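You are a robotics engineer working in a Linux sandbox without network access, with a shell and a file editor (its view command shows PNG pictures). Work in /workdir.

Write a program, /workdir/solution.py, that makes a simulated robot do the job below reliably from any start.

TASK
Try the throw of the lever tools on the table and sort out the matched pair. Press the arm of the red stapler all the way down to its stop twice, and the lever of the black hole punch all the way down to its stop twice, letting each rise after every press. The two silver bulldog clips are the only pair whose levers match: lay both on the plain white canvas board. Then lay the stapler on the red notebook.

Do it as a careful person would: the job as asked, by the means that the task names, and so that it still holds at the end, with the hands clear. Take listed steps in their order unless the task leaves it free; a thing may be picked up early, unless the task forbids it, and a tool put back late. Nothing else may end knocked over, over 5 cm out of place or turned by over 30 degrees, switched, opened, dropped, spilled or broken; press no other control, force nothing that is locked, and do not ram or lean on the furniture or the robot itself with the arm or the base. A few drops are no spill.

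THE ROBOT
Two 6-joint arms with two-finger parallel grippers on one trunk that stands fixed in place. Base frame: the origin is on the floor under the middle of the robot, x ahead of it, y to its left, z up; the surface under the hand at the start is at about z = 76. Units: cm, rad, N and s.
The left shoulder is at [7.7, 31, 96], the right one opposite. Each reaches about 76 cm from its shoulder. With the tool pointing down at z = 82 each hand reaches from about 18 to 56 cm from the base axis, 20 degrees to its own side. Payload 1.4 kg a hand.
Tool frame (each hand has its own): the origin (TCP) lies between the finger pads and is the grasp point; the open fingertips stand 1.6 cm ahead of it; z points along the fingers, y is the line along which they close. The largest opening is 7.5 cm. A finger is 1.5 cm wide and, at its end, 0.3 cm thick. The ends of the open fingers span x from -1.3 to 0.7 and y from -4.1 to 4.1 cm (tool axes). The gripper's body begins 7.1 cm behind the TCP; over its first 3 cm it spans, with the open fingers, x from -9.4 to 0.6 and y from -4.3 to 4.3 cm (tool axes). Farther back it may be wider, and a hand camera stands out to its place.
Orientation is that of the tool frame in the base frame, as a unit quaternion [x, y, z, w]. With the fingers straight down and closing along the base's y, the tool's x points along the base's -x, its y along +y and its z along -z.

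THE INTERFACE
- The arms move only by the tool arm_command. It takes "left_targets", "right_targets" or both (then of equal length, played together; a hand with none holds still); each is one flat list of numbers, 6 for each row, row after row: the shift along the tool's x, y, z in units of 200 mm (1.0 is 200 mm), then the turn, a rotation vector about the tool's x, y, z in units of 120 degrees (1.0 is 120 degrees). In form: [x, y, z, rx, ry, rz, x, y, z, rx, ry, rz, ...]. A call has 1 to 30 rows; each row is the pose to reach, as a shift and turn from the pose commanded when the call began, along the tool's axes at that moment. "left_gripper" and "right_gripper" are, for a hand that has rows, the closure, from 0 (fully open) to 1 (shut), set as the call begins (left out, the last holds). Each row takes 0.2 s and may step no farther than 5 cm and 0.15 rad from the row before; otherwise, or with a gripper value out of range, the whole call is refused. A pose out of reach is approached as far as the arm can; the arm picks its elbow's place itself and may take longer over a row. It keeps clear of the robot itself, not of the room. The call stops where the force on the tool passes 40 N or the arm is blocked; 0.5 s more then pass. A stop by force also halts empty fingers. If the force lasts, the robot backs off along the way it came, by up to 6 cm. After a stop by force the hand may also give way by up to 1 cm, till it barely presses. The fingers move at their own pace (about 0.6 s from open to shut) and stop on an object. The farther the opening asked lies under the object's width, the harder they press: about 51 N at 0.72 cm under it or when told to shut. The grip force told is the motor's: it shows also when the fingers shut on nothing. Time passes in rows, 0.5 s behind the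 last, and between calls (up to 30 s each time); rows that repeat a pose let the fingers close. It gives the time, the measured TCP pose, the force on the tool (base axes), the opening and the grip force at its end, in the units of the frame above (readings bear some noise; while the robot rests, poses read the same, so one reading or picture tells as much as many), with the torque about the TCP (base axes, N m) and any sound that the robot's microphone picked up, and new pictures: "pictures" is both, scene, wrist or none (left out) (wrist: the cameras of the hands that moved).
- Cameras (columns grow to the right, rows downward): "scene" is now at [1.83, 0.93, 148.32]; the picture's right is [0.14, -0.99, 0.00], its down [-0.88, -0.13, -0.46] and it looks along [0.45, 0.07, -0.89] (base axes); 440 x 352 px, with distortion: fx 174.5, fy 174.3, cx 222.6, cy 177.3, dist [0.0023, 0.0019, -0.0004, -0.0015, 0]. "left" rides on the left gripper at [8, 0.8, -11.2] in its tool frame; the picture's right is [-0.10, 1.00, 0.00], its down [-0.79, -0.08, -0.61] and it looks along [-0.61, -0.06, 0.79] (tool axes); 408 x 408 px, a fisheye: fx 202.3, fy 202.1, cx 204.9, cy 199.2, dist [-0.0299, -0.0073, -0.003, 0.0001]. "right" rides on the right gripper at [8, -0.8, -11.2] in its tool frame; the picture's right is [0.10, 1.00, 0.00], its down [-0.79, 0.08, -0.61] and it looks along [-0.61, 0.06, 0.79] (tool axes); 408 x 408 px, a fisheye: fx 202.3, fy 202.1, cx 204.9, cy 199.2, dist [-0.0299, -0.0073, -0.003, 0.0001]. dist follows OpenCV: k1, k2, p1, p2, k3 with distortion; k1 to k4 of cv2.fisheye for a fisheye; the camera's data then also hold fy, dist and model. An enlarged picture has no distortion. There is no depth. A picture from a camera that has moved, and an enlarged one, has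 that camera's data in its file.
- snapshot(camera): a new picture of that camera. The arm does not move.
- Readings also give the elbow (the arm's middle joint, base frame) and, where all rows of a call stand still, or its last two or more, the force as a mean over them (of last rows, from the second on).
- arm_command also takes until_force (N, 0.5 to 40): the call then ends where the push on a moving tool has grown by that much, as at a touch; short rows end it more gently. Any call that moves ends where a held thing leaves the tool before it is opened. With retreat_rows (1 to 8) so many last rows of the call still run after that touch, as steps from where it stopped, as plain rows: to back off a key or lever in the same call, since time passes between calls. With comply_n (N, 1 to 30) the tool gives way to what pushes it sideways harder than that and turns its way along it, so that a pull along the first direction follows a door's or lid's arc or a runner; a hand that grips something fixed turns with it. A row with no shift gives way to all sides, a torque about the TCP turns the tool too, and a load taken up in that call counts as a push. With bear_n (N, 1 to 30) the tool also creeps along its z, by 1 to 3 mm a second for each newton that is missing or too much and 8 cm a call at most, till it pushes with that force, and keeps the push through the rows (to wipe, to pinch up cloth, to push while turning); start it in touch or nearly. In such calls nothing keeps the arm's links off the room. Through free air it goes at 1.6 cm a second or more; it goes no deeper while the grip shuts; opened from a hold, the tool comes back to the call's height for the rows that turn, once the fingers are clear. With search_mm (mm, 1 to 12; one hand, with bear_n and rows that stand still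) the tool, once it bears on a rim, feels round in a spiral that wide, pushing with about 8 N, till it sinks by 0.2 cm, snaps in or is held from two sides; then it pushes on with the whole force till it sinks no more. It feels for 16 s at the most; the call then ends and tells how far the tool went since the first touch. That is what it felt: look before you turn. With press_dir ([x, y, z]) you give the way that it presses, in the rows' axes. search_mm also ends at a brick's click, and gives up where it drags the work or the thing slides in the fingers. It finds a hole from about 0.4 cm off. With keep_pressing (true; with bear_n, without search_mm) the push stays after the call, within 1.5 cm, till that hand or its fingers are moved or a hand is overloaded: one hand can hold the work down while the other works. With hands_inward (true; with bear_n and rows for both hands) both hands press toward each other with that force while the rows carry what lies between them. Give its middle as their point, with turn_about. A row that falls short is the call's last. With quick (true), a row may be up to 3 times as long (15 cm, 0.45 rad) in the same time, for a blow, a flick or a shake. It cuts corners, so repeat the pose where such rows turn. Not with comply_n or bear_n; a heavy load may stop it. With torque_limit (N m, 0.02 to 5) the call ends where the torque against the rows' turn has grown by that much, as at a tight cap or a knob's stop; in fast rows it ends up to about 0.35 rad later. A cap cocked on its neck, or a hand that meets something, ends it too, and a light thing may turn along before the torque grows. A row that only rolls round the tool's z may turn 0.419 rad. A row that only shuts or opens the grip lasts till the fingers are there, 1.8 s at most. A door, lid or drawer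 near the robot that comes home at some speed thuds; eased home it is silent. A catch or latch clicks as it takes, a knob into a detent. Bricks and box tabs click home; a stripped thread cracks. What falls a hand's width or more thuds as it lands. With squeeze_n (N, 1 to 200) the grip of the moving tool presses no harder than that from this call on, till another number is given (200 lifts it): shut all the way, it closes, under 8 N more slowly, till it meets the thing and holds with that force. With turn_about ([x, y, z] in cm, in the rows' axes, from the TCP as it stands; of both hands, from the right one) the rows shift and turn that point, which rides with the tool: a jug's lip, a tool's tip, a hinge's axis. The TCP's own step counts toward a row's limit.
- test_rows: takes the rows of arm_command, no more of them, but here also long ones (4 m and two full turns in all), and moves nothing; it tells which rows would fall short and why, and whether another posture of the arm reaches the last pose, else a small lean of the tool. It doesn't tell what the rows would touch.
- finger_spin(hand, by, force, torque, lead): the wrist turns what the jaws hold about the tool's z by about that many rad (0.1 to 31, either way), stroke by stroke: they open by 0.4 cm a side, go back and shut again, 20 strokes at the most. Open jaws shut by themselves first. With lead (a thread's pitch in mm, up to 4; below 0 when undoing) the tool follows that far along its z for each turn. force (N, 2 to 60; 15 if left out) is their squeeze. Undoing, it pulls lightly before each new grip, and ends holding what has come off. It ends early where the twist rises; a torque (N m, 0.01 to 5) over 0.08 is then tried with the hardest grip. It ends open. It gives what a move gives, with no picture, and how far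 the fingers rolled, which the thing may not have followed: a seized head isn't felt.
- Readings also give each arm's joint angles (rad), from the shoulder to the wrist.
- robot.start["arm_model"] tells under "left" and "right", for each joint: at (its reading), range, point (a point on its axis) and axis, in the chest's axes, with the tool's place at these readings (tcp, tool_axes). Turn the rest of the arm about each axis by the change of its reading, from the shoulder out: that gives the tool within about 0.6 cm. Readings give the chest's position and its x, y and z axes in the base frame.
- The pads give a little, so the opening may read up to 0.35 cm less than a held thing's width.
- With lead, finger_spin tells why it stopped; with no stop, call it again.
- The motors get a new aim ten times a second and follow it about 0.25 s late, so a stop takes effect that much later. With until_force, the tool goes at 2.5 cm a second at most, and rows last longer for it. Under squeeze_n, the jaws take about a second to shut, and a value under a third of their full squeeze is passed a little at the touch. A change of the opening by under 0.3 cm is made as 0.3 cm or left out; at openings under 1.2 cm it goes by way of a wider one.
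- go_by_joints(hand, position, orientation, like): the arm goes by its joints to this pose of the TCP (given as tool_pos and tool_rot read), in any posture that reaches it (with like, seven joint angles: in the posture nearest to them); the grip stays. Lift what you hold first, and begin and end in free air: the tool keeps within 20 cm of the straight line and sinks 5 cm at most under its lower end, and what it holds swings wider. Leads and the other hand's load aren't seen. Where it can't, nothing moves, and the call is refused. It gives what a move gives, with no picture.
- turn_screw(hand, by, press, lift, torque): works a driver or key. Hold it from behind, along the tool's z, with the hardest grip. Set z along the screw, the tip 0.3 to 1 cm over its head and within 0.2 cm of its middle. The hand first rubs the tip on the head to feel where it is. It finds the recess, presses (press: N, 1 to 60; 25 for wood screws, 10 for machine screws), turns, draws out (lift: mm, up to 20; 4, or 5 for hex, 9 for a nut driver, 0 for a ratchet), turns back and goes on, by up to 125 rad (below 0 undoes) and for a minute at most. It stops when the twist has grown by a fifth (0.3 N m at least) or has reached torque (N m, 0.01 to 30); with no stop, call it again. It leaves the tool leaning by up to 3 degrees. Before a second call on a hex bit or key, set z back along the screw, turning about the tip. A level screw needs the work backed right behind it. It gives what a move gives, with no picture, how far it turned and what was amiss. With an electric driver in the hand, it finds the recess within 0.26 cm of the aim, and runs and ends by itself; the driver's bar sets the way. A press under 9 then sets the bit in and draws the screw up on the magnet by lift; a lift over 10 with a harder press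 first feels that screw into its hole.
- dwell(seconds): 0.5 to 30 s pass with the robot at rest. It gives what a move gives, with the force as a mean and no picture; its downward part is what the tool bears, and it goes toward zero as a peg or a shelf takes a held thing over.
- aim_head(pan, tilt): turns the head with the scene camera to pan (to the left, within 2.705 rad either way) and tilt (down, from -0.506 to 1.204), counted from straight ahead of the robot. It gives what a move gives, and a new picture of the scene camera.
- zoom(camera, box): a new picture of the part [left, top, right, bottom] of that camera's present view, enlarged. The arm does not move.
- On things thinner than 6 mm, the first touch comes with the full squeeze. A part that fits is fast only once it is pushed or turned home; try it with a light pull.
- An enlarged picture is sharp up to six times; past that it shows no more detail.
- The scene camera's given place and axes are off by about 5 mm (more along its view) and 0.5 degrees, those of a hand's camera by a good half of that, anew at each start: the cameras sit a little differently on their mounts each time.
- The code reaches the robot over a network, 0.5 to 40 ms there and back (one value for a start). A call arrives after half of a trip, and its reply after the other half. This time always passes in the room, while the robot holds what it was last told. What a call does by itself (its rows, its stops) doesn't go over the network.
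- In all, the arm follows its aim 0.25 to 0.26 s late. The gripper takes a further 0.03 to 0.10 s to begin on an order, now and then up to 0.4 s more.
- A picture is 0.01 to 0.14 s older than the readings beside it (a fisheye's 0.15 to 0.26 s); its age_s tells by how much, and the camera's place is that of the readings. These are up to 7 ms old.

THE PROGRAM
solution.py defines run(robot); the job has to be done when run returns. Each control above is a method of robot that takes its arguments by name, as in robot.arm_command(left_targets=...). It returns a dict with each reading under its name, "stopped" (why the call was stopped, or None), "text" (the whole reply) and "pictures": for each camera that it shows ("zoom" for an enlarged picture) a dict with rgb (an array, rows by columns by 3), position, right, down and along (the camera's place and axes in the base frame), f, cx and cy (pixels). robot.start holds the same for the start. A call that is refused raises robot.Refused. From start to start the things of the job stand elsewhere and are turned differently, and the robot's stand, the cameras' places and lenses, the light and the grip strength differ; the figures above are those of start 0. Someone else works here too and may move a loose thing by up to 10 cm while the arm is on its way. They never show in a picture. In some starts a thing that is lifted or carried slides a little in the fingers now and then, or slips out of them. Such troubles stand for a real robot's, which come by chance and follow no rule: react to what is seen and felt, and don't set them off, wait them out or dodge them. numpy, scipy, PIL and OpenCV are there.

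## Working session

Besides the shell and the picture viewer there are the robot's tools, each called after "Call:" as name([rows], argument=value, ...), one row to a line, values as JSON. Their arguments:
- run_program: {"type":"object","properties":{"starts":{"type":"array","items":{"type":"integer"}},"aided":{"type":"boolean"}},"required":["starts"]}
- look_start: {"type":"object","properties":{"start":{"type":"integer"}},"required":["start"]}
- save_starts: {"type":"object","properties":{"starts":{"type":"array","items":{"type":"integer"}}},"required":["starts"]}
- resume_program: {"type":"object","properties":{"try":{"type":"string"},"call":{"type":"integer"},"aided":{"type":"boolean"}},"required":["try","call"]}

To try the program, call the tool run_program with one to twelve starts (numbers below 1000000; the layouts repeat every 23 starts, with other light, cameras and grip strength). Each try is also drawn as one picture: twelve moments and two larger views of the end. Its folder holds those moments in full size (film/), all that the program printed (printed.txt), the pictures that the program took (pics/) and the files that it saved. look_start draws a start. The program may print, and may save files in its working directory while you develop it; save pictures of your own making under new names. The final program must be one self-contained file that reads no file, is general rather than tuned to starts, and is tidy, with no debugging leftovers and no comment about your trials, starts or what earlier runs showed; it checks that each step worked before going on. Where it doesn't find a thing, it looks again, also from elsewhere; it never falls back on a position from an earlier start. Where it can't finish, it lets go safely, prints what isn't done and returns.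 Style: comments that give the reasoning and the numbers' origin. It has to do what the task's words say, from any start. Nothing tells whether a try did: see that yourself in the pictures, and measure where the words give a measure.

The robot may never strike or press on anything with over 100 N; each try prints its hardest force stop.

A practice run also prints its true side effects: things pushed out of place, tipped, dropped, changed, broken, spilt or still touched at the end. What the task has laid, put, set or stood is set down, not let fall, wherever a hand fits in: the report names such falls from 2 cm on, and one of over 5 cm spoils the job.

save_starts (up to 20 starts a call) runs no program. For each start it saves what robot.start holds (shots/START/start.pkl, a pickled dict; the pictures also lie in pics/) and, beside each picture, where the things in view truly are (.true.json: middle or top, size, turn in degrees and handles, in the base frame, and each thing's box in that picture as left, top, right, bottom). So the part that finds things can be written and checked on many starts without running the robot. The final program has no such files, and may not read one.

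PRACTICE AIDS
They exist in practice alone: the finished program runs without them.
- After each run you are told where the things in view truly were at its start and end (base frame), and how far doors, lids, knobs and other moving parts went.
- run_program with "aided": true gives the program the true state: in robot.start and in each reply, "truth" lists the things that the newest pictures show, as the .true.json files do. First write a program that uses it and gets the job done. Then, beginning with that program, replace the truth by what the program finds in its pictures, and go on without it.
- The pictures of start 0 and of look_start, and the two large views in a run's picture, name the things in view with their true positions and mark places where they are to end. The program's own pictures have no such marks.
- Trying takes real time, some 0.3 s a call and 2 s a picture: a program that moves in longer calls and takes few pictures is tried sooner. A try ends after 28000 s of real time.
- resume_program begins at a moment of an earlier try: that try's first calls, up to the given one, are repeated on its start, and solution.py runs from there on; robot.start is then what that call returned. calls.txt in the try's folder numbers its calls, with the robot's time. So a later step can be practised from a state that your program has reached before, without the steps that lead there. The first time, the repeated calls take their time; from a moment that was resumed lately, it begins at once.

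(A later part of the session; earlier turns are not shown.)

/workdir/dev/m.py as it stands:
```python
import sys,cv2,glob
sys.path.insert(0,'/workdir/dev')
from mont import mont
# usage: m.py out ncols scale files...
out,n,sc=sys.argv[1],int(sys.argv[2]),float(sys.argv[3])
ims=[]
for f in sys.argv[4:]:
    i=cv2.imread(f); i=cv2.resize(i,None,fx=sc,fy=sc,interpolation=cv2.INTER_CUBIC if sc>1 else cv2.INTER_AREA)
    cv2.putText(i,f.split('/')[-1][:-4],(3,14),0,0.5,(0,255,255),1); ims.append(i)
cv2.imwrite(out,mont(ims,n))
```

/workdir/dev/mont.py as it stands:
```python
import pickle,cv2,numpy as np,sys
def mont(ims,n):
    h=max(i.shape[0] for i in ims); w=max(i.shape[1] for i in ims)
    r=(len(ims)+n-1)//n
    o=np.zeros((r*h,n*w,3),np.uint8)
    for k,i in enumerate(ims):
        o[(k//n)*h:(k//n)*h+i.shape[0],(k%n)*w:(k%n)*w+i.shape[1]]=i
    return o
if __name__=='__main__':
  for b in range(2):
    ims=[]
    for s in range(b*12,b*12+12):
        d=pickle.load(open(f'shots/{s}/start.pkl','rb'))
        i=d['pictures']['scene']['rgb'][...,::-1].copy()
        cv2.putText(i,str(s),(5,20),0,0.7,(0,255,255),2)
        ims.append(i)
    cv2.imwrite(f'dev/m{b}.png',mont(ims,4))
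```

Call:
run_program(starts=[80,103,60,61,62,63,64,65,66,67], aided=true)

```text
start 80: the program ran to its end; ended at 246 s after 154 calls; force stops 0; side effects: none; picture: runs/019_start80/film.png
truly, at the start (base frame, cm): stapler arm middle [37.0, 20.4, 80.2], turned to -0.0 degrees (shut 0.0, open 9.0); hole punch lever middle [36.9, -18.0, 81.8], turned to -0.0 degrees (shut 0.0, open 16.0); bulldog clip middle [21.2, 9.8, 76.8], turned 89.0 degrees; white canvas board middle [39.5, -0.1, 76.2], turned 0.0 degrees; bulldog clip middle [24.0, -16.9, 76.8], turned -2.0 degrees; stapler middle [36.9, 20.3, 77.7], turned 39.0 degrees; spare journal middle [57.3, -6.5, 76.7], turned 19.0 degrees; clip lever middle [25.2, -16.9, 77.3], turned to -31.0 degrees (shut -31.0, open 30.0); hole punch middle [38.0, -18.0, 78.0], turned -90.0 degrees; clip lever middle [21.2, 11.0, 77.3], turned to -31.0 degrees (shut -31.0, open 30.0); ribbon offcut middle [52.3, 27.1, 76.2], its own corners [[50.5, 28.8, 76.2], [52.8, 24.9, 76.2], [54.1, 25.5, 76.2], [51.8, 29.3, 76.2]], 100% lying open; wide flat brush middle [54.7, -24.1, 76.7], turned 0.0 degrees; large pink paint tube middle [63.2, 18.7, 77.4], turned -82.0 degrees; large peach paint tube middle [63.6, 24.0, 77.4], turned -90.0 degrees; tube cap middle [69.3, 15.8, 77.9], turned 100.0 degrees
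truly, at the end (base frame, cm): stapler arm middle [58.4, -6.2, 81.5], turned to -0.0 degrees (shut 0.0, open 9.0); hole punch lever middle [37.0, -18.0, 81.8], turned to -0.0 degrees (shut 0.0, open 16.0); bulldog clip middle [39.5, -3.7, 77.2], turned 90.0 degrees; white canvas board middle [39.5, -0.1, 76.2], turned 0.0 degrees; bulldog clip middle [39.3, 3.2, 77.2], turned 92.0 degrees; stapler middle [58.4, -6.1, 79.0], turned -56.0 degrees; spare journal middle [57.3, -6.5, 76.7], turned 19.0 degrees; hole punch middle [38.0, -18.0, 78.0], turned -90.0 degrees; ribbon offcut middle [52.3, 27.1, 76.2], its own corners [[50.5, 28.8, 76.2], [52.8, 24.9, 76.2], [54.1, 25.5, 76.2], [51.8, 29.3, 76.2]], 100% lying open; large white paint tube middle [52.8, 66.6, 77.3], turned -91.0 degrees; wide flat brush middle [54.7, -24.1, 76.7], turned 0.0 degrees; white mixing dish middle [63.5, 47.0, 77.7], turned -90.0 degrees; clip lever middle [39.3, 4.4, 77.6], turned to -31.0 degrees (shut -31.0, open 30.0)
truly, parts that move: stapler arm turns from 0 (shut) to 9 (open) degrees: -0 at the start, -0 to 9 on the way, -0 at the end; hole punch lever turns from 0 (shut) to 16 (open) degrees: -0 at the start, -0 to 16 on the way, -0 at the end; clip lever turns from -31 (shut) to 30 (open) degrees: -31 at the start, -31 to -31 on the way, -31 at the end; clip lever turns from -31 (shut) to 30 (open) degrees: -31 at the start, -31 to -31 on the way, -31 at the end; wide flat brush bristles turns from -45 (shut) to 45 (open) degrees: 0.1 at the start, 0.1 to 0.1 on the way, 0.1 at the end; clip lever turns from -31 (shut) to 30 (open) degrees: -31 at the start, -31 to -31 on the way, -31 at the end; clip lever turns from -31 (shut) to 30 (open) degrees: -31 at the start, -31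 to -31 on the way, -31 at the end; clip lever turns from -31 (shut) to 30 (open) degrees: -31 at the start, -31 to -31 on the way, -31 at the end
Done: both levers pressed twice, both clips on the board, the stapler on the notebook.

start 103: the program ran to its end; ended at 296 s after 178 calls; force stops 0; side effects: none; picture: runs/019_start103/film.png
truly, at the start (base frame, cm): stapler arm middle [37.0, 20.4, 80.2], turned to -0.0 degrees (shut 0.0, open 9.0); hole punch lever middle [36.9, -18.0, 81.8], turned to -0.0 degrees (shut 0.0, open 16.0); bulldog clip middle [21.2, 9.8, 76.8], turned 89.0 degrees; white canvas board middle [39.5, -0.1, 76.2], turned 0.0 degrees; bulldog clip middle [24.0, -16.9, 76.8], turned -2.0 degrees; stapler middle [36.9, 20.3, 77.7], turned 39.0 degrees; spare journal middle [57.3, -6.5, 76.7], turned 19.0 degrees; clip lever middle [25.2, -16.9, 77.3], turned to -31.0 degrees (shut -31.0, open 30.0); hole punch middle [38.0, -18.0, 78.0], turned -90.0 degrees; clip lever middle [21.2, 11.0, 77.3], turned to -31.0 degrees (shut -31.0, open 30.0); wide flat brush middle [54.7, -24.1, 76.7], turned 0.0 degrees; ribbon offcut middle [52.3, 27.1, 76.2], its own corners [[50.5, 28.8, 76.2], [52.8, 24.9, 76.2], [54.1, 25.5, 76.2], [51.8, 29.3, 76.2]], 100% lying open; large pink paint tube middle [63.2, 18.7, 77.4], turned -82.0 degrees; large peach paint tube middle [63.6, 24.0, 77.4], turned -90.0 degrees
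truly, at the end (base frame, cm): stapler arm middle [58.3, -6.5, 81.5], turned to -0.0 degrees (shut 0.0, open 9.0); hole punch lever middle [37.0, -18.0, 81.8], turned to -0.0 degrees (shut 0.0, open 16.0); bulldog clip middle [39.5, 3.8, 77.2], turned 91.0 degrees; white canvas board middle [39.5, -0.1, 76.2], turned 0.0 degrees; bulldog clip middle [38.9, -2.9, 77.2], turned 53.0 degrees; stapler middle [58.3, -6.4, 79.0], turned -56.0 degrees; spare journal middle [57.3, -6.5, 76.7], turned 19.0 degrees; hole punch middle [38.1, -18.0, 78.0], turned -90.0 degrees; ribbon offcut middle [52.3, 27.1, 76.2], its own corners [[50.5, 28.8, 76.2], [52.8, 24.9, 76.2], [54.1, 25.5, 76.2], [51.8, 29.3, 76.2]], 100% lying open; large white paint tube middle [52.8, 66.6, 77.3], turned -91.0 degrees; wide flat brush middle [54.7, -24.1, 76.7], turned 0.0 degrees; white mixing dish middle [63.5, 47.0, 77.7], turned -90.0 degrees; clip lever middle [39.4, 5.0, 77.6], turned to -31.0 degrees (shut -31.0, open 30.0)
truly, parts that move: stapler arm turns from 0 (shut) to 9 (open) degrees: -0 at the start, -0 to 9 on the way, -0 at the end; hole punch lever turns from 0 (shut) to 16 (open) degrees: -0 at the start, -0 to 16 on the way, -0 at the end; clip lever turns from -31 (shut) to 30 (open) degrees: -31 at the start, -31 to -31 on the way, -31 at the end; clip lever turns from -31 (shut) to 30 (open) degrees: -31 at the start, -31 to -31 on the way, -31 at the end; wide flat brush bristles turns from -45 (shut) to 45 (open) degrees: 0.1 at the start, 0.1 to 0.1 on the way, 0.1 at the end; clip lever turns from -31 (shut) to 30 (open) degrees: -31 at the start, -31 to -31 on the way, -31 at the end; clip lever turns from -31 (shut) to 30 (open) degrees: -31 at the start, -31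 to -31 on the way, -31 at the end; clip lever turns from -31 (shut) to 30 (open) degrees: -31 at the start, -31 to -31 on the way, -31 at the end
Setback: the right arm stopped: stopped in row 2 (right hand): the held thing left the tool; the commanded pose is now the measured one
Setback: the clip is not where it was
Done: both levers pressed twice, both clips on the board, the stapler on the notebook.

start 60: the program ran to its end; ended at 231 s after 149 calls; force stops 0; side effects: none; picture: runs/019_start60/film.png
truly, at the start (base frame, cm): stapler arm middle [41.3, 15.4, 80.2], turned to -0.0 degrees (shut 0.0, open 9.0); hole punch lever middle [41.9, -23.0, 81.8], turned to -0.0 degrees (shut 0.0, open 16.0); bulldog clip middle [28.4, 4.5, 76.8], turned -56.0 degrees; white canvas board middle [42.0, -7.0, 76.2], turned -124.0 degrees; bulldog clip middle [25.9, -5.1, 76.8], turned -31.0 degrees; stapler middle [41.2, 15.5, 77.7], turned -19.0 degrees; spare journal middle [63.7, -14.0, 76.7], turned -170.0 degrees; clip lever middle [26.9, -5.7, 77.3], turned to -31.0 degrees (shut -31.0, open 30.0); hole punch middle [43.0, -23.0, 78.0], turned -90.0 degrees; clip lever middle [29.1, 3.5, 77.3], turned to -31.0 degrees (shut -31.0, open 30.0); wide flat brush middle [59.7, -29.1, 76.7], turned 0.0 degrees; large white paint tube middle [57.8, 61.6, 77.3], turned -91.0 degrees; ribbon offcut middle [57.3, 22.1, 76.2], its own corners [[55.5, 23.8, 76.2], [57.8, 19.9, 76.2], [59.1, 20.5, 76.2], [56.8, 24.3, 76.2]], 100% lying open
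truly, at the end (base frame, cm): stapler arm middle [63.5, -13.0, 81.5], turned to -0.0 degrees (shut 0.0, open 9.0); hole punch lever middle [42.0, -23.0, 81.8], turned to -0.0 degrees (shut 0.0, open 16.0); bulldog clip middle [40.1, -5.5, 77.2], turned -33.0 degrees; white canvas board middle [42.0, -7.0, 76.2], turned -124.0 degrees; bulldog clip middle [46.0, -8.2, 77.2], turned -33.0 degrees; stapler middle [63.4, -12.9, 79.0], turned -50.0 degrees; spare journal middle [63.7, -14.0, 76.7], turned -170.0 degrees; hole punch middle [43.0, -23.0, 78.0], turned -90.0 degrees; large white paint tube middle [57.8, 61.6, 77.3], turned -91.0 degrees; ribbon offcut middle [57.3, 22.1, 76.2], its own corners [[55.5, 23.8, 76.2], [57.8, 19.9, 76.2], [59.1, 20.5, 76.2], [56.8, 24.3, 76.2]], 100% lying open; wide flat brush middle [59.7, -29.1, 76.7], turned 0.0 degrees; clip lever middle [41.1, -6.2, 77.6], turned to -31.0 degrees (shut -31.0, open 30.0); clip lever middle [47.0, -8.9, 77.7], turned to -31.0 degrees (shut -31.0, open 30.0)
truly, parts that move: stapler arm turns from 0 (shut) to 9 (open) degrees: -0 at the start, -0 to 9 on the way, -0 at the end; hole punch lever turns from 0 (shut) to 16 (open) degrees: -0 at the start, -0 to 16 on the way, -0 at the end; clip lever turns from -31 (shut) to 30 (open) degrees: -31 at the start, -31 to -31 on the way, -31 at the end; clip lever turns from -31 (shut) to 30 (open) degrees: -31 at the start, -31 to -31 on the way, -31 at the end; wide flat brush bristles turns from -45 (shut) to 45 (open) degrees: 0.1 at the start, 0.1 to 0.1 on the way, 0.1 at the end; clip lever turns from -31 (shut) to 30 (open) degrees: -31 at the start, -31 to -31 on the way, -31 at the end; clip lever turns from -31 (shut) to 30 (open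) degrees: -31 at the start, -31 to -31 on the way, -31 at the end; clip lever turns from -31 (shut) to 30 (open) degrees: -31 at the start, -31 to -31 on the way, -31 at the end
Done: both levers pressed twice, both clips on the board, the stapler on the notebook.

start 61: the program ran to its end; ended at 245 s after 153 calls; force stops 0; side effects: none; picture: runs/019_start61/film.png
truly, at the start (base frame, cm): stapler arm middle [43.2, 20.8, 80.1], turned to -0.0 degrees (shut 0.0, open 9.0); hole punch lever middle [41.9, -18.0, 81.8], turned to -0.0 degrees (shut 0.0, open 16.0); bulldog clip middle [37.1, 17.2, 76.8], turned 174.0 degrees; white canvas board middle [33.9, 3.9, 76.1], turned -106.0 degrees; bulldog clip middle [32.0, -17.0, 76.8], turned -64.0 degrees; stapler middle [43.2, 20.7, 77.6], turned 89.0 degrees; spare journal middle [61.7, -7.2, 76.7], turned 90.0 degrees; clip lever middle [32.5, -18.1, 77.3], turned to -31.0 degrees (shut -31.0, open 30.0); clip lever middle [35.9, 17.4, 77.3], turned to -31.0 degrees (shut -31.0, open 30.0); hole punch middle [43.0, -18.0, 78.0], turned -90.0 degrees; ribbon offcut middle [57.3, 27.1, 76.2], its own corners [[55.5, 28.8, 76.2], [57.8, 24.9, 76.2], [59.1, 25.5, 76.2], [56.8, 29.3, 76.2]], 100% lying open; wide flat brush middle [59.7, -24.1, 76.7], turned 0.0 degrees
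truly, at the end (base frame, cm): stapler arm middle [62.4, -6.2, 81.5], turned to -0.0 degrees (shut 0.0, open 9.0); hole punch lever middle [41.9, -18.0, 81.8], turned to -0.0 degrees (shut 0.0, open 16.0); bulldog clip middle [30.8, 4.8, 77.1], turned 166.0 degrees; white canvas board middle [33.9, 3.9, 76.1], turned -105.0 degrees; bulldog clip middle [37.7, 2.5, 77.1], turned -14.0 degrees; stapler middle [62.2, -6.2, 79.0], turned 1.0 degrees; spare journal middle [61.7, -7.2, 76.7], turned 90.0 degrees; hole punch middle [43.0, -18.0, 78.0], turned -90.0 degrees; clip lever middle [29.7, 5.1, 77.6], turned to -31.0 degrees (shut -31.0, open 30.0); ribbon offcut middle [57.3, 27.1, 76.2], its own corners [[55.5, 28.8, 76.2], [57.8, 24.9, 76.2], [59.1, 25.5, 76.2], [56.8, 29.3, 76.2]], 100% lying open
truly, parts that move: stapler arm turns from 0 (shut) to 9 (open) degrees: -0 at the start, -0 to 9 on the way, -0 at the end; hole punch lever turns from 0 (shut) to 16 (open) degrees: -0 at the start, -0 to 16 on the way, -0 at the end; clip lever turns from -31 (shut) to 30 (open) degrees: -31 at the start, -31 to -31 on the way, -31 at the end; clip lever turns from -31 (shut) to 30 (open) degrees: -31 at the start, -31 to -31 on the way, -31 at the end; wide flat brush bristles turns from -45 (shut) to 45 (open) degrees: 0.1 at the start, 0.1 to 0.1 on the way, 0.1 at the end; clip lever turns from -31 (shut) to 30 (open) degrees: -31 at the start, -31 to -31 on the way, -31 at the end; clip lever turns from -31 (shut) to 30 (open) degrees: -31 at the start, -31 to -31 on the way, -31 at the end; clip lever turns from -31 (shut) to 30 (open) degrees: -31 at the start, -31 to -31 on the way, -31 at the end
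Done: both levers pressed twice, both clips on the board, the stapler on the notebook.

start 62: the program ran to its end; ended at 232 s after 146 calls; force stops 0; side effects: none; picture: runs/019_start62/film.png
truly, at the start (base frame, cm): stapler arm middle [46.5, 21.8, 80.1], turned to -0.0 degrees (shut 0.0, open 9.0); hole punch lever middle [46.9, -23.0, 81.8], turned to -0.0 degrees (shut 0.0, open 16.0); bulldog clip middle [32.4, -5.4, 76.8], turned -108.0 degrees; white canvas board middle [40.1, -1.5, 76.1], turned -179.0 degrees; bulldog clip middle [48.1, -12.3, 76.8], turned 100.0 degrees; stapler middle [46.4, 21.9, 77.6], turned -51.0 degrees; spare journal middle [63.8, -7.9, 76.7], turned 175.0 degrees; clip lever middle [32.1, -6.5, 77.3], turned to -31.0 degrees (shut -31.0, open 30.0); clip lever middle [47.9, -11.1, 77.3], turned to -31.0 degrees (shut -31.0, open 30.0); hole punch middle [48.0, -23.0, 78.0], turned -90.0 degrees
truly, at the end (base frame, cm): stapler arm middle [63.9, -7.6, 81.5], turned to -0.0 degrees (shut 0.0, open 9.0); hole punch lever middle [47.0, -23.0, 81.8], turned to -0.0 degrees (shut 0.0, open 16.0); bulldog clip middle [40.3, -4.8, 77.1], turned -89.0 degrees; white canvas board middle [40.1, -1.5, 76.1], turned -179.0 degrees; bulldog clip middle [40.2, 1.9, 77.1], turned 90.0 degrees; stapler middle [63.8, -7.4, 79.0], turned -64.0 degrees; spare journal middle [63.8, -7.9, 76.7], turned 175.0 degrees; hole punch middle [48.0, -23.0, 78.0], turned -90.0 degrees
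truly, parts that move: stapler arm turns from 0 (shut) to 9 (open) degrees: -0 at the start, -0 to 9 on the way, -0 at the end; hole punch lever turns from 0 (shut) to 16 (open) degrees: -0 at the start, -0 to 16 on the way, -0 at the end; clip lever turns from -31 (shut) to 30 (open) degrees: -31 at the start, -31 to -31 on the way, -31 at the end; clip lever turns from -31 (shut) to 30 (open) degrees: -31 at the start, -31 to -31 on the way, -31 at the end; clip lever turns from -31 (shut) to 30 (open) degrees: -31 at the start, -31 to -31 on the way, -31 at the end; wide flat brush bristles turns from -45 (shut) to 45 (open) degrees: 0.1 at the start, 0.1 to 0.1 on the way, 0.1 at the end; clip lever turns from -31 (shut) to 30 (open) degrees: -31 at the start, -31 to -31 on the way, -31 at the end; clip lever turns from -31 (shut) to 30 (open) degrees: -31 at the start, -31 to -31 on the way, -31 at the end
Done: both levers pressed twice, both clips on the board, the stapler on the notebook.

start 63: the program ran to its end; ended at 235 s after 150 calls; force stops 0; side effects: none; picture: runs/019_start63/film.png
truly, at the start (base frame, cm): stapler arm middle [44.7, 21.3, 80.1], turned to -0.0 degrees (shut 0.0, open 9.0); hole punch lever middle [41.9, -18.0, 81.8], turned to -0.0 degrees (shut 0.0, open 16.0); bulldog clip middle [35.3, 16.5, 76.8], turned -156.0 degrees; white canvas board middle [38.4, -4.0, 76.1], turned 85.0 degrees; bulldog clip middle [27.7, -10.1, 76.8], turned 153.0 degrees; stapler middle [44.7, 21.4, 77.6], turned -93.0 degrees; spare journal middle [62.3, 2.3, 76.7], turned -91.0 degrees; clip lever middle [26.7, -9.6, 77.3], turned to -31.0 degrees (shut -31.0, open 30.0); clip lever middle [34.2, 16.0, 77.3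], turned to -31.0 degrees (shut -31.0, open 30.0); hole punch middle [43.0, -18.0, 78.0], turned -90.0 degrees; ribbon offcut middle [57.3, 27.1, 76.2], its own corners [[55.5, 28.8, 76.2], [57.8, 24.9, 76.2], [59.1, 25.5, 76.2], [56.8, 29.3, 76.2]], 100% lying open; wide flat brush middle [59.7, -24.1, 76.7], turned 0.0 degrees; large pink paint tube middle [68.2, 18.7, 77.4], turned -82.0 degrees; large peach paint tube middle [68.6, 24.0, 77.4], turned -90.0 degrees
truly, at the end (base frame, cm): stapler arm middle [63.7, 2.1, 81.5], turned to -0.0 degrees (shut 0.0, open 9.0); hole punch lever middle [42.0, -18.0, 81.8], turned to -0.0 degrees (shut 0.0, open 16.0); bulldog clip middle [41.6, -4.3, 77.1], turned 176.0 degrees; white canvas board middle [38.4, -4.0, 76.1], turned 85.0 degrees; bulldog clip middle [35.0, -3.6, 77.1], turned 177.0 degrees; stapler middle [63.5, 2.1, 79.0], turned -16.0 degrees; spare journal middle [62.3, 2.3, 76.7], turned -91.0 degrees; hole punch middle [43.0, -18.0, 78.0], turned -90.0 degrees; ribbon offcut middle [57.3, 27.1, 76.2], its own corners [[55.5, 28.8, 76.2], [57.8, 24.9, 76.2], [59.1, 25.5, 76.2], [56.8, 29.3, 76.2]], 100% lying open; clip lever middle [33.8, -3.5, 77.6], turned to -31.0 degrees (shut -31.0, open 30.0)
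truly, parts that move: stapler arm turns from 0 (shut) to 9 (open) degrees: -0 at the start, -0 to 9 on the way, -0 at the end; hole punch lever turns from 0 (shut) to 16 (open) degrees: -0 at the start, -0 to 16 on the way, -0 at the end; clip lever turns from -31 (shut) to 30 (open) degrees: -31 at the start, -31 to -31 on the way, -31 at the end; clip lever turns from -31 (shut) to 30 (open) degrees: -31 at the start, -31 to -31 on the way, -31 at the end; clip lever turns from -31 (shut) to 30 (open) degrees: -31 at the start, -31 to -31 on the way, -31 at the end; wide flat brush bristles turns from -45 (shut) to 45 (open) degrees: 0.1 at the start, 0.1 to 0.1 on the way, 0.1 at the end; clip lever turns from -31 (shut) to 30 (open) degrees: -31 at the start, -31 to -31 on the way, -31 at the end; clip lever turns from -31 (shut) to 30 (open) degrees: -31 at the start, -31 to -31 on the way, -31 at the end
Done: both levers pressed twice, both clips on the board, the stapler on the notebook.

start 64: the program ran to its end; ended at 294 s after 186 calls; force stops 0; side effects: none; picture: runs/019_start64/film.png
truly, at the start (base frame, cm): stapler arm middle [39.3, 26.2, 80.1], turned to -0.0 degrees (shut 0.0, open 9.0); hole punch lever middle [46.9, -13.0, 81.8], turned to -0.0 degrees (shut 0.0, open 16.0); bulldog clip middle [30.8, 21.8, 76.8], turned 44.0 degrees; white canvas board middle [36.2, 9.9, 76.1], turned -58.0 degrees; bulldog clip middle [33.8, -3.9, 76.8], turned 160.0 degrees; stapler middle [39.3, 26.1, 77.6], turned 77.0 degrees; spare journal middle [70.4, 3.5, 76.7], turned 176.0 degrees; clip lever middle [31.7, 22.6, 77.3], turned to -31.0 degrees (shut -31.0, open 30.0); clip lever middle [32.7, -3.5, 77.3], turned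 to -31.0 degrees (shut -31.0, open 30.0); hole punch middle [48.0, -13.0, 78.0], turned -90.0 degrees; ribbon offcut middle [62.3, 32.1, 76.2], its own corners [[60.5, 33.8, 76.2], [62.9, 29.9, 76.2], [64.1, 30.4, 76.2], [61.8, 34.3, 76.2]], 100% lying open
truly, at the end (base frame, cm): stapler arm middle [69.5, 5.6, 81.5], turned to -0.0 degrees (shut 0.0, open 9.0); hole punch lever middle [47.0, -13.0, 81.8], turned to -0.0 degrees (shut 0.0, open 16.0); bulldog clip middle [33.3, 8.1, 77.1], turned 31.0 degrees; white canvas board middle [36.2, 9.9, 76.1], turned -57.0 degrees; bulldog clip middle [38.9, 11.6, 77.1], turned -147.0 degrees; stapler middle [69.6, 5.5, 79.0], turned 131.0 degrees; spare journal middle [70.4, 3.5, 76.7], turned 176.0 degrees; clip lever middle [37.9, 10.9, 77.6], turned to -31.0 degrees (shut -31.0, open 30.0); clip lever middle [34.3, 8.7, 77.6], turned to -31.0 degrees (shut -31.0, open 30.0); hole punch middle [48.1, -13.0, 78.0], turned -90.0 degrees; ribbon offcut middle [62.3, 32.1, 76.2], its own corners [[60.5, 33.8, 76.2], [62.9, 29.9, 76.2], [64.1, 30.4, 76.2], [61.8, 34.3, 76.2]], 100% lying open
truly, parts that move: stapler arm turns from 0 (shut) to 9 (open) degrees: -0 at the start, -0 to 9 on the way, -0 at the end; hole punch lever turns from 0 (shut) to 16 (open) degrees: -0 at the start, -0 to 16 on the way, -0 at the end; clip lever turns from -31 (shut) to 30 (open) degrees: -31 at the start, -31 to -31 on the way, -31 at the end; clip lever turns from -31 (shut) to 30 (open) degrees: -31 at the start, -31 to -31 on the way, -31 at the end; wide flat brush bristles turns from -45 (shut) to 45 (open) degrees: 0.1 at the start, 0.1 to 0.1 on the way, 0.1 at the end; clip lever turns from -31 (shut) to 30 (open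) degrees: -31 at the start, -31 to -31 on the way, -31 at the end; clip lever turns from -31 (shut) to 30 (open) degrees: -31 at the start, -31 to -31 on the way, -31 at the end; clip lever turns from -31 (shut) to 30 (open) degrees: -31 at the start, -31 to -31 on the way, -31 at the end
Done: both levers pressed twice, both clips on the board, the stapler on the notebook.

start 65: the program ran to its end; ended at 240 s after 145 calls; force stops 0; side effects: none; picture: runs/019_start65/film.png
truly, at the start (base frame, cm): stapler arm middle [39.8, 24.1, 80.1], turned to -0.0 degrees (shut 0.0, open 9.0); hole punch lever middle [41.9, -18.0, 81.8], turned to -0.0 degrees (shut 0.0, open 16.0); bulldog clip middle [24.8, -1.3, 76.8], turned -117.0 degrees; white canvas board middle [41.8, -0.4, 76.1], turned -179.0 degrees; bulldog clip middle [25.6, -16.7, 76.8], turned 120.0 degrees; stapler middle [39.7, 24.1, 77.6], turned 19.0 degrees; spare journal middle [62.1, -6.4, 76.7], turned 1.0 degrees; clip lever middle [25.0, -15.7, 77.3], turned to -31.0 degrees (shut -31.0, open 30.0); hole punch middle [43.0, -18.0, 78.0], turned -90.0 degrees; clip lever middle [24.3, -2.3, 77.3], turned to -31.0 degrees (shut -31.0, open 30.0); wide flat brush middle [59.7, -24.1, 76.7], turned 0.0 degrees; ribbon offcut middle [57.3, 27.1, 76.2], its own corners [[55.5, 28.8, 76.2], [57.8, 24.9, 76.2], [59.1, 25.5, 76.2], [56.8, 29.3, 76.2]], 100% lying open
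truly, at the end (base frame, cm): stapler arm middle [62.1, -6.1, 81.5], turned to -0.0 degrees (shut 0.0, open 9.0); hole punch lever middle [41.9, -18.0, 81.8], turned to -0.0 degrees (shut 0.0, open 16.0); bulldog clip middle [41.9, -3.5, 77.1], turned -88.0 degrees; white canvas board middle [41.8, -0.4, 76.1], turned -179.0 degrees; bulldog clip middle [41.7, 2.5, 77.1], turned 91.0 degrees; stapler middle [62.1, -6.3, 79.0], turned 77.0 degrees; spare journal middle [62.1, -6.4, 76.7], turned 1.0 degrees; hole punch middle [43.0, -18.0, 78.0], turned -90.0 degrees; ribbon offcut middle [57.3, 27.1, 76.2], its own corners [[55.5, 28.8, 76.2], [57.8, 24.9, 76.2], [59.1, 25.5, 76.2], [56.8, 29.3, 76.2]], 100% lying open
truly, parts that move: stapler arm turns from 0 (shut) to 9 (open) degrees: -0 at the start, -0 to 9 on the way, -0 at the end; hole punch lever turns from 0 (shut) to 16 (open) degrees: -0 at the start, -0 to 16 on the way, -0 at the end; clip lever turns from -31 (shut) to 30 (open) degrees: -31 at the start, -31 to -31 on the way, -31 at the end; clip lever turns from -31 (shut) to 30 (open) degrees: -31 at the start, -31 to -31 on the way, -31 at the end; wide flat brush bristles turns from -45 (shut) to 45 (open) degrees: 0.1 at the start, 0.1 to 0.1 on the way, 0.1 at the end; clip lever turns from -31 (shut) to 30 (open) degrees: -31 at the start, -31 to -31 on the way, -31 at the end; clip lever turns from -31 (shut) to 30 (open) degrees: -31 at the start, -31 to -31 on the way, -31 at the end; clip lever turns from -31 (shut) to 30 (open) degrees: -31 at the start, -31 to -31 on the way, -31 at the end
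Done: both levers pressed twice, both clips on the board, the stapler on the notebook.

start 66: the program ran to its end; ended at 237 s after 151 calls; force stops 0; side effects: none; picture: runs/019_start66/film.png
truly, at the start (base frame, cm): stapler arm middle [39.2, 14.9, 80.1], turned to -0.0 degrees (shut 0.0, open 9.0); hole punch lever middle [41.9, -18.0, 81.8], turned to -0.0 degrees (shut 0.0, open 16.0); bulldog clip middle [28.4, 18.4, 76.8], turned -17.0 degrees; white canvas board middle [33.3, -1.5, 76.1], turned 70.0 degrees; bulldog clip middle [24.5, -18.1, 76.8], turned 29.0 degrees; stapler middle [39.2, 15.0, 77.6], turned -106.0 degrees; spare journal middle [62.6, -6.5, 76.7], turned 18.0 degrees; clip lever middle [29.5, 18.1, 77.3], turned to -31.0 degrees (shut -31.0, open 30.0); clip lever middle [25.5, -17.5, 77.3], turned to -31.0 degrees (shut -31.0, open 30.0); hole punch middle [43.0, -18.0, 78.0], turned -90.0 degrees; ribbon offcut middle [57.3, 27.1, 76.2], its own corners [[55.5, 28.8, 76.2], [57.8, 24.9, 76.2], [59.1, 25.5, 76.2], [56.8, 29.3, 76.2]], 100% lying open; wide flat brush middle [59.7, -24.1, 76.7], turned 0.0 degrees
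truly, at the end (base frame, cm): stapler arm middle [62.9, -6.3, 81.5], turned to -0.0 degrees (shut 0.0, open 9.0); hole punch lever middle [41.9, -18.0, 81.8], turned to -0.0 degrees (shut 0.0, open 16.0); bulldog clip middle [37.4, -1.9, 77.1], turned -6.0 degrees; white canvas board middle [33.3, -1.5, 76.1], turned 70.0 degrees; bulldog clip middle [30.5, -0.5, 77.1], turned -19.0 degrees; stapler middle [62.8, -6.2, 79.0], turned -42.0 degrees; spare journal middle [62.6, -6.5, 76.7], turned 18.0 degrees; hole punch middle [43.0, -18.0, 78.0], turned -90.0 degrees; ribbon offcut middle [57.3, 27.1, 76.2], its own corners [[55.5, 28.8, 76.2], [57.8, 24.9, 76.2], [59.1, 25.5, 76.2], [56.8, 29.3, 76.2]], 100% lying open
truly, parts that move: stapler arm turns from 0 (shut) to 9 (open) degrees: -0 at the start, -0 to 9 on the way, -0 at the end; hole punch lever turns from 0 (shut) to 16 (open) degrees: -0 at the start, -0 to 16 on the way, -0 at the end; clip lever turns from -31 (shut) to 30 (open) degrees: -31 at the start, -31 to -31 on the way, -31 at the end; clip lever turns from -31 (shut) to 30 (open) degrees: -31 at the start, -31 to -31 on the way, -31 at the end; wide flat brush bristles turns from -45 (shut) to 45 (open) degrees: 0.1 at the start, 0.1 to 0.1 on the way, 0.1 at the end; clip lever turns from -31 (shut) to 30 (open) degrees: -31 at the start, -31 to -31 on the way, -31 at the end; clip lever turns from -31 (shut) to 30 (open) degrees: -31 at the start, -31 to -31 on the way, -31 at the end; clip lever turns from -31 (shut) to 30 (open) degrees: -31 at the start, -31 to -31 on the way, -31 at the end
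Done: both levers pressed twice, both clips on the board, the stapler on the notebook.

start 67: the program ran to its end; ended at 246 s after 153 calls; force stops 0; side effects: none; picture: runs/019_start67/film.png
truly, at the start (base frame, cm): stapler arm middle [44.5, 22.4, 80.1], turned to -0.0 degrees (shut 0.0, open 9.0); hole punch lever middle [41.9, -13.0, 81.8], turned to -0.0 degrees (shut 0.0, open 16.0); bulldog clip middle [36.8, 20.5, 76.8], turned 143.0 degrees; white canvas board middle [30.3, 7.0, 76.1], turned 111.0 degrees; bulldog clip middle [43.1, 7.5, 76.8], turned -93.0 degrees; stapler middle [44.5, 22.5, 77.6], turned -83.0 degrees; spare journal middle [63.1, -0.7, 76.7], turned 20.0 degrees; clip lever middle [35.9, 21.2, 77.3], turned to -31.0 degrees (shut -31.0, open 30.0); hole punch middle [43.0, -13.0, 78.0], turned -90.0 degrees; clip lever middle [43.0, 6.3, 77.3], turned to -31.0 degrees (shut -31.0, open 30.0); ribbon offcut middle [57.3, 32.1, 76.2], its own corners [[55.5, 33.8, 76.2], [57.9, 29.9, 76.2], [59.1, 30.5, 76.2], [56.8, 34.3, 76.2]], 100% lying open; large pink paint tube middle [68.2, 23.7, 77.4], turned -82.0 degrees; wide flat brush middle [59.7, -19.1, 76.7], turned 0.0 degrees; large peach paint tube middle [68.6, 29.0, 77.4], turned -90.0 degrees
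truly, at the end (base frame, cm): stapler arm middle [63.4, -1.0, 81.5], turned to -0.0 degrees (shut 0.0, open 9.0); hole punch lever middle [42.0, -13.0, 81.8], turned to -0.0 degrees (shut 0.0, open 16.0); white canvas board middle [30.2, 7.3, 76.1], turned 111.0 degrees; bulldog clip middle [27.0, 6.0, 77.1], turned 21.0 degrees; stapler middle [63.4, -0.9, 79.0], turned -56.0 degrees; spare journal middle [63.1, -0.7, 76.7], turned 20.0 degrees; clip lever middle [32.0, 8.2, 77.6], turned to -31.0 degrees (shut -31.0, open 30.0); ribbon offcut middle [57.3, 32.1, 76.2], its own corners [[55.5, 33.8, 76.2], [57.9, 29.9, 76.2], [59.1, 30.5, 76.2], [56.8, 34.3, 76.2]], 100% lying open; clip lever middle [28.1, 6.4, 77.6], turned to -31.0 degrees (shut -31.0, open 30.0); hole punch middle [43.0, -13.0, 78.0], turned -90.0 degrees
truly, parts that move: stapler arm turns from 0 (shut) to 9 (open) degrees: -0 at the start, -0 to 9 on the way, -0 at the end; hole punch lever turns from 0 (shut) to 16 (open) degrees: -0 at the start, -0 to 16 on the way, -0 at the end; clip lever turns from -31 (shut) to 30 (open) degrees: -31 at the start, -31 to -31 on the way, -31 at the end; clip lever turns from -31 (shut) to 30 (open) degrees: -31 at the start, -31 to -31 on the way, -31 at the end; clip lever turns from -31 (shut) to 30 (open) degrees: -31 at the start, -31 to -31 on the way, -31 at the end; wide flat brush bristles turns from -45 (shut) to 45 (open) degrees: 0.1 at the start, 0.1 to 0.1 on the way, 0.1 at the end; clip lever turns from -31 (shut) to 30 (open) degrees: -31 at the start, -31 to -31 on the way, -31 at the end; clip lever turns from -31 (shut) to 30 (open) degrees: -31 at the start, -31 to -31 on the way, -31 at the end
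Setback: the clip is not where it was
Done: both levers pressed twice, both clips on the board, the stapler on the notebook.
```

```bash
cd /workdir; python3 dev/s.py '019_*' | cut -c1-400
```

```text
019_start103 st0.83 P18N/1.8t st0.83 P18N/1.7t ho0.9 P29N/2.3t ho0.9 P29N/2.4t 
   75:cl c7.6rR t0 cl0.66 w1.45 <81:stopped in row 2 (right hand): the held thing left the tool; the commanded pose is now the measured one  []> [82: the right arm stopped: stopped in row 2 (right hand): the held thing left the tool; the commanded pose is now the measured one] 
   91:cl c7.8lR t0 cl0.65 w1.87 bo0.82 
   111:cl c1.8r t0.15 cl0.09 [113: the clip is not where it was] 
   121:cl c3.3l t0 cl0.49(0.7) w5.02 bo0.63 
   147:st c2.8l t0.72 st0.68 w3.51 no0.72(0.5)
019_start60 st0.87 P15N/1.2t st0.86 P15N/1.3t ho0.92 P27N/1.9t ho0.92 P27N/1.9t 
   66:cl c0.8r t0.15 cl0.72 w5.02 bo0.86(0.6) 
   92:cl c0.9l t0.15 cl0.64 w5.02 bo0.77 
   120:st c6.1l t0.87 st0.59 w3.53 no0.56(1.9)
019_start61 st0.85 P16N/1.6t st0.85 P18N/1.6t ho0.89 P24N/2.1t ho0.9 P25N/2.1t 
   70:cl c1.1l t0.15 cl0.72 w4.98 bo0.66 
   94:cl c3.9l t0.6 cl0.73 w4.39 bo0.77 
   123:st c2.8r t0.8 st0.7 w3.5 NOREG no0.84(0.4)
019_start62 st0.85 P15N/1.7t st0.85 P17N/1.8t ho0.78 P25N/2.0t ho0.79 P26N/2.0t 
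   71:cl c0.7r t0 cl0.74 w4.98 bo0.76 
   95:cl c2.0r t0.3 NOREG cl0.72 w5.0 bo0.83 
   121:st c4.9l t0.87 st0.67(0.7) w3.51 no0.72(0.8)
019_start63 st0.85 P14N/1.4t st0.84 P18N/1.6t ho0.88 P25N/1.9t ho0.87 P25N/1.9t 
   71:cl c0.7r t0 cl0.8 w4.96 bo0.64 
   95:cl c0.9l t0.15 cl0.79 w4.96 bo0.76 
   119:st c2.6l t0.72 st0.7 w3.49 no0.76
019_start64 st0.79 P15N/1.7t st0.8 P15N/1.7t ho0.83 P27N/2.1t ho0.84 P26N/2.2t 
   72:cl c3.3l t-0.2 cl0.81 w4.98 bo0.95 
   100:cl c1.8l t0.15 cl0.78 w4.98 bo0.83 
   125:st c14.2r t0.8 
   126:st c6.8l t0 st0.78 w3.5 
   159:st c6.9l t0.87 st0.73 w3.49 no0.78(0.8)
019_start65 st0.84 P17N/1.8t st0.85 P19N/1.8t ho0.88 P24N/2.1t ho0.88 P24N/2.2t 
   67:cl c0.8r t0 cl0.74 w4.97 bo0.76 
   91:cl c2.1l t0.15 cl0.8 w4.97 bo0.79 
   116:st c3.2r t0.87 st0.63 w3.51 no0.79(0.5)
019_start66 st0.83 P15N/1.6t st0.83 P15N/1.7t ho0.91 P24N/2.0t ho0.91 P25N/1.9t 
   69:cl c0.8r t0 cl0.74 w5.0 bo0.84 
   92:cl c5.2l t0 cl0.72 w5.0 bo0.89 
   120:st c3.9l t0.8 st0.66 w3.51 NOREG no0.57
019_start67 st0.87 P15N/1.3t st0.87 P16N/1.3t ho0.88 P23N/1.9t ho0.87 P24N/1.9t 
   68:cl c1.0l t0 cl0.65 w5.03 bo0.92 
   92:cl c1.4l t0.3 cl0.05(0.9) [94: the clip is not where it was] 
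   102:cl c1.9l t0 cl0.66 w4.98 bo0.88 
   125:st c2.9l t0.87 st0.69 w3.51 no0.81(0.8)
019_start80 st0.85 P18N/1.6t st0.85 P18N/1.6t ho0.91 P24N/2.1t ho0.91 P24N/2.1t 
   67:cl c7.6rR t0 cl0.67 w1.78 bo0.81 
   95:cl c2.5r t0.15 cl0.69 w5.0 bo0.56 
   123:st c2.6l t0.72 st0.72 w3.5 no0.79(1.0)
```

```bash
cd /workdir; ls runs/019_start103 | tr '\n' ' '; grep -E "things|register|mount" runs/019_start103/log.txt | sed -n '9,40p' | cut -c1-330; grep -E "register|mount|things" runs/019_start60/log.txt | tail -5 | cut -c1-330;  python3 dev/m.py pics/x.jpg 3 0.8 runs/019_start103/v{113,120,123}.jpg runs/019_start60/v{119,122,131}.jpg 2>&1 | tail -1; ls runs/019_start60/v*
```

```text
calls.txt film film.png log.pkl log.txt pics printed.txt solution.py v007.jpg v016.jpg v022.jpg v030.jpg v044.jpg v048.jpg v058.jpg v073.jpg v077.jpg v089.jpg v093.jpg v098.jpg v110.jpg v113.jpg v120.jpg v123.jpg v129.jpg v146.jpg v149.jpg v155.jpg v178.jpg w022.pkl w030.pkl w048.pkl w058.pkl w077.pkl w093.pkl w098.pkl w113.pkl w123.pkl w129.pkl w149.pkl w155.pkl 30 register left [-0.02 -0.18  0.05 -0.01  0.08 -0.24]
44 things {'notebook': [[57.0, -6.5, 0.34]], 'board': [[39.2, -0.35, 3.14]], 'hole punch': [[37.83, -18.17, 0.0]], 'stapler': [[36.63, 20.28, 0.68]], 'clip': [[20.73, 9.5, 1.57], [23.67, -17.17, 0.0]]}
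48 register right [ 0.07  0.01 -0.06 -0.15  0.99 -0.17]
58 register right [-0.    0.04  0.01 -0.13 -0.03  0.17]
73 things {'notebook': [[57.0, -6.5, 0.34]], 'board': [[39.2, -0.35, 3.14]], 'hole punch': [[37.93, -18.27, 0.0]], 'stapler': [[36.63, 20.28, 0.68]], 'clip': [[20.73, 9.5, 1.57], [23.67, -17.17, 0.0]]}
77 register right [-0.24 -0.15 -0.35 -0.47 -0.73 -0.05]
89 things {'notebook': [[57.0, -6.5, 0.34]], 'board': [[39.2, -0.35, 3.14]], 'hole punch': [[37.93, -18.27, 0.0]], 'stapler': [[36.63, 20.28, 0.68]], 'clip': [[19.83, 11.1, 1.22], [23.67, -17.17, 0.0]]}
93 register left [-0.08  0.12 -0.19 -0.02 -0.34 -0.03]
98 register left [ 0.26  0.15 -0.04  0.2   0.54 -0.12]
110 things {'notebook': [[57.0, -6.5, 0.34]], 'board': [[39.2, -0.35, 3.14]], 'hole punch': [[37.93, -18.27, 0.0]], 'stapler': [[36.63, 20.28, 0.68]], 'clip': [[39.09, 3.65, 7.9], [23.67, -17.17, 0.0]]}
113 register right [-0.01  0.1  -0.1   0.15 -0.08  0.19]
120 things {'notebook': [[57.0, -6.5, 0.34]], 'board': [[39.2, -0.35, 3.14]], 'hole punch': [[37.93, -18.27, 0.0]], 'stapler': [[36.63, 20.28, 0.68]], 'clip': [[39.09, 3.65, 7.9], [19.76, -11.2, 5.89]]}
123 register left [ 0.14  0.16 -0.19 -0.18 -0.26 -0.07]
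129 register left [ 0.34 -0.11 -0.02 -0.2   0.57 -0.05]
146 things {'notebook': [[57.0, -6.5, 0.34]], 'board': [[39.2, -0.35, 3.14]], 'hole punch': [[37.93, -18.27, 0.0]], 'stapler': [[36.63, 20.28, 0.68]], 'clip': [[39.09, 3.65, 7.9], [38.55, -3.05, 7.25]]}
149 register left [-0.14  0.05  0.11 -0.24 -0.18 -0.23]
155 register left [-0.    0.3  -0.28  0.23 -0.06 -0.34]
178 things {'notebook': [[57.0, -6.5, 0.34]], 'board': [[39.2, -0.35, 3.14]], 'hole punch': [[37.93, -18.27, 0.0]], 'stapler': [[57.96, -6.5, 5.33]], 'clip': [[39.09, 3.65, 7.9], [38.55, -3.05, 7.25]]}
100 register left [-0.15 -0.48  0.    0.32  0.25 -0.31]
119 things {'notebook': [[62.33, -14.67, 0.17]], 'board': [[41.08, -7.39, 0.97]], 'hole punch': [[42.0, -23.67, 0.0]], 'stapler': [[40.7, 15.43, 5.96]], 'clip': [[45.14, -8.72, 5.68], [39.22, -5.87, 5.68]]}
122 register left [-0.19  0.03 -0.62  0.17 -0.35  0.23]
129 register left [-0.51  0.51 -1.52  1.76  2.37  0.47]
149 things {'notebook': [[62.43, -14.65, 0.18]], 'board': [[41.08, -7.39, 0.97]], 'hole punch': [[42.0, -23.67, 0.0]], 'stapler': [[62.7, -13.6, 5.41]], 'clip': [[45.14, -8.72, 5.68], [39.22, -5.87, 5.68]]}

runs/019_start60/v007.jpg
runs/019_start60/v015.jpg
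runs/019_start60/v023.jpg
runs/019_start60/v035.jpg
runs/019_start60/v039.jpg
runs/019_start60/v050.jpg
runs/019_start60/v065.jpg
runs/019_start60/v068.jpg
runs/019_start60/v073.jpg
runs/019_start60/v091.jpg
runs/019_start60/v094.jpg
runs/019_start60/v100.jpg
runs/019_start60/v119.jpg
runs/019_start60/v122.jpg
runs/019_start60/v129.jpg
runs/019_start60/v149.jpg
```

```bash
cd /workdir; python3 dev/m.py pics/x.jpg 3 0.85 runs/019_start103/v{089,120,123}.jpg runs/019_start60/v{119,122,129}.jpg; sed -n '/^122 move/,/^149/p' runs/019_start60/log.txt | cut -c1-150 | head -32
```

```text
122 move left 192.6 [36.13 16.98 84.63 -0.33  0.87] err [ 0.01 -0.06  0.04] F [-0.9, -1.9, -0.4] w 7.49 None  []
122 register left [-0.19  0.03 -0.62  0.17 -0.35  0.23]
122 confirm stapler 0.59 [-0.28  0.1   0.01]
123 move left 195.0 [36.86 16.68 82.33 -0.31  0.87] err [ 0.02 -0.14  0.24] F [-2.2, 1.1, 1.7] w 7.49 None  []
124 move left 195.9 [36.86 16.68 82.33 -0.31  0.87] err [ 0.09 -0.05  0.01] F [-1.7, -0.7, 0.0] w 7.49 None  []
125 move left 197.5 [37.85 16.36 80.13 -0.31  0.87] err [-0.1   0.03 -0.01] F [-1.8, 0.9, 2.1] w 7.49 None  []
126 move left 199.2 [37.85 16.36 80.13 -0.31  0.87] err [ 0.05 -0.01  0.02] F [-2.4, 1.4, 3.5] w 3.53 None  []
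126 gripped 3.53
127 move left 200.9 [37.85 16.36 84.13 -0.31  0.87] err [-1.02  0.59 -1.09] F [0.3, -0.6, -5.7] w 3.53 None  []
128 move left 201.8 [37.85 16.36 84.13 -0.31  0.87] err [-0.07 -0.03 -0.07] F [0.2, 0.9, -6.4] w 3.53 None  []
129 move left 206.7 [ 59.77 -10.71  84.13  -0.88   0.87] err [0.16 0.21 0.74] F [-9.4, 7.6, -0.5] w 3.53 None  []
129 register left [-0.51  0.51 -1.52  1.76  2.37  0.47]
129 confirm notebook 0.56 [ 1.34 -1.29  0.  ]
130 move left 208.6 [ 59.77 -10.71  84.13  -0.88   0.87] err [ 0.05 -0.04 -0.14] F [2.5, -1.2, -2.7] w 3.53 None  []
131 move left 209.7 [ 59.77 -10.71  83.63  -0.88   0.87] err [-0.12  0.08 -0.82] F [13.3, -9.1, -4.6] w 3.53 None  []
132 move left 210.8 [ 59.77 -10.71  83.13  -0.88   0.87] err [-0.1   0.05 -0.55] F [-2.9, 2.1, -3.2] w 3.53 None  []
133 move left 211.9 [ 59.77 -10.71  82.63  -0.88   0.87] err [-0.07 -0.04 -0.6 ] F [5.7, -3.5, -2.4] w 3.53 None  []
134 move left 213.1 [ 59.77 -10.71  82.13  -0.88   0.87] err [ 0.   -0.11 -0.14] F [-4.1, 4.4, -0.6] w 3.53 None  []
135 move left 214.3 [ 59.77 -10.71  81.63  -0.88   0.87] err [ 0.2  -0.19  0.29] F [8.1, -4.2, -0.7] w 3.53 None  []
136 move left 215.4 [ 59.77 -10.71  81.13  -0.88   0.87] err [ 0.37 -0.43  0.56] F [-1.4, 1.0, -1.1] w 3.53 None  []
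137 move left 216.5 [ 59.77 -10.71  80.63  -0.88   0.87] err [ 0.41 -0.45  1.01] F [1.7, -0.3, 1.1] w 3.53 None  []
138 move left 217.6 [ 59.77 -10.71  80.13  -0.88   0.87] err [ 0.42 -0.45  1.45] F [-4.3, 2.3, 1.8] w 3.53 None  []
139 move left 218.8 [ 59.77 -10.71  79.63  -0.88   0.87] err [ 0.56 -0.58  1.87] F [-1.4, 2.3, 2.0] w 3.53 None  []
140 move left 219.9 [ 59.77 -10.71  79.13  -0.88   0.87] err [ 0.82 -0.77  2.26] F [-2.0, 2.0, 2.6] w 3.53 None  []
141 move left 221.4 [ 59.77 -10.71  79.13  -0.88   0.87] err [ 0.84 -0.82  2.16] F [-6.6, 4.4, 1.8] w 5.21 None  []
142 move left 223.1 [59.13 -9.74 85.79 -0.88  0.91] err [-0.03 -0.12 -0.52] F [12.8, -9.8, -0.8] w 5.21 None  []
143 move left 224.0 [58.23 -8.66 88.5  -0.88  0.91] err [ 0.05 -0.07 -0.48] F [-1.9, 1.2, -0.3] w 5.21 None  []
144 move left 229.9 [24.   43.   97.    0.4   0.15] err [ 0.77  0.51 -1.54] F [-0.6, -2.6, -1.5] w 7.49 None  []
149 fit notebook 0.78 [ 62.43 -14.65   0.18]
```

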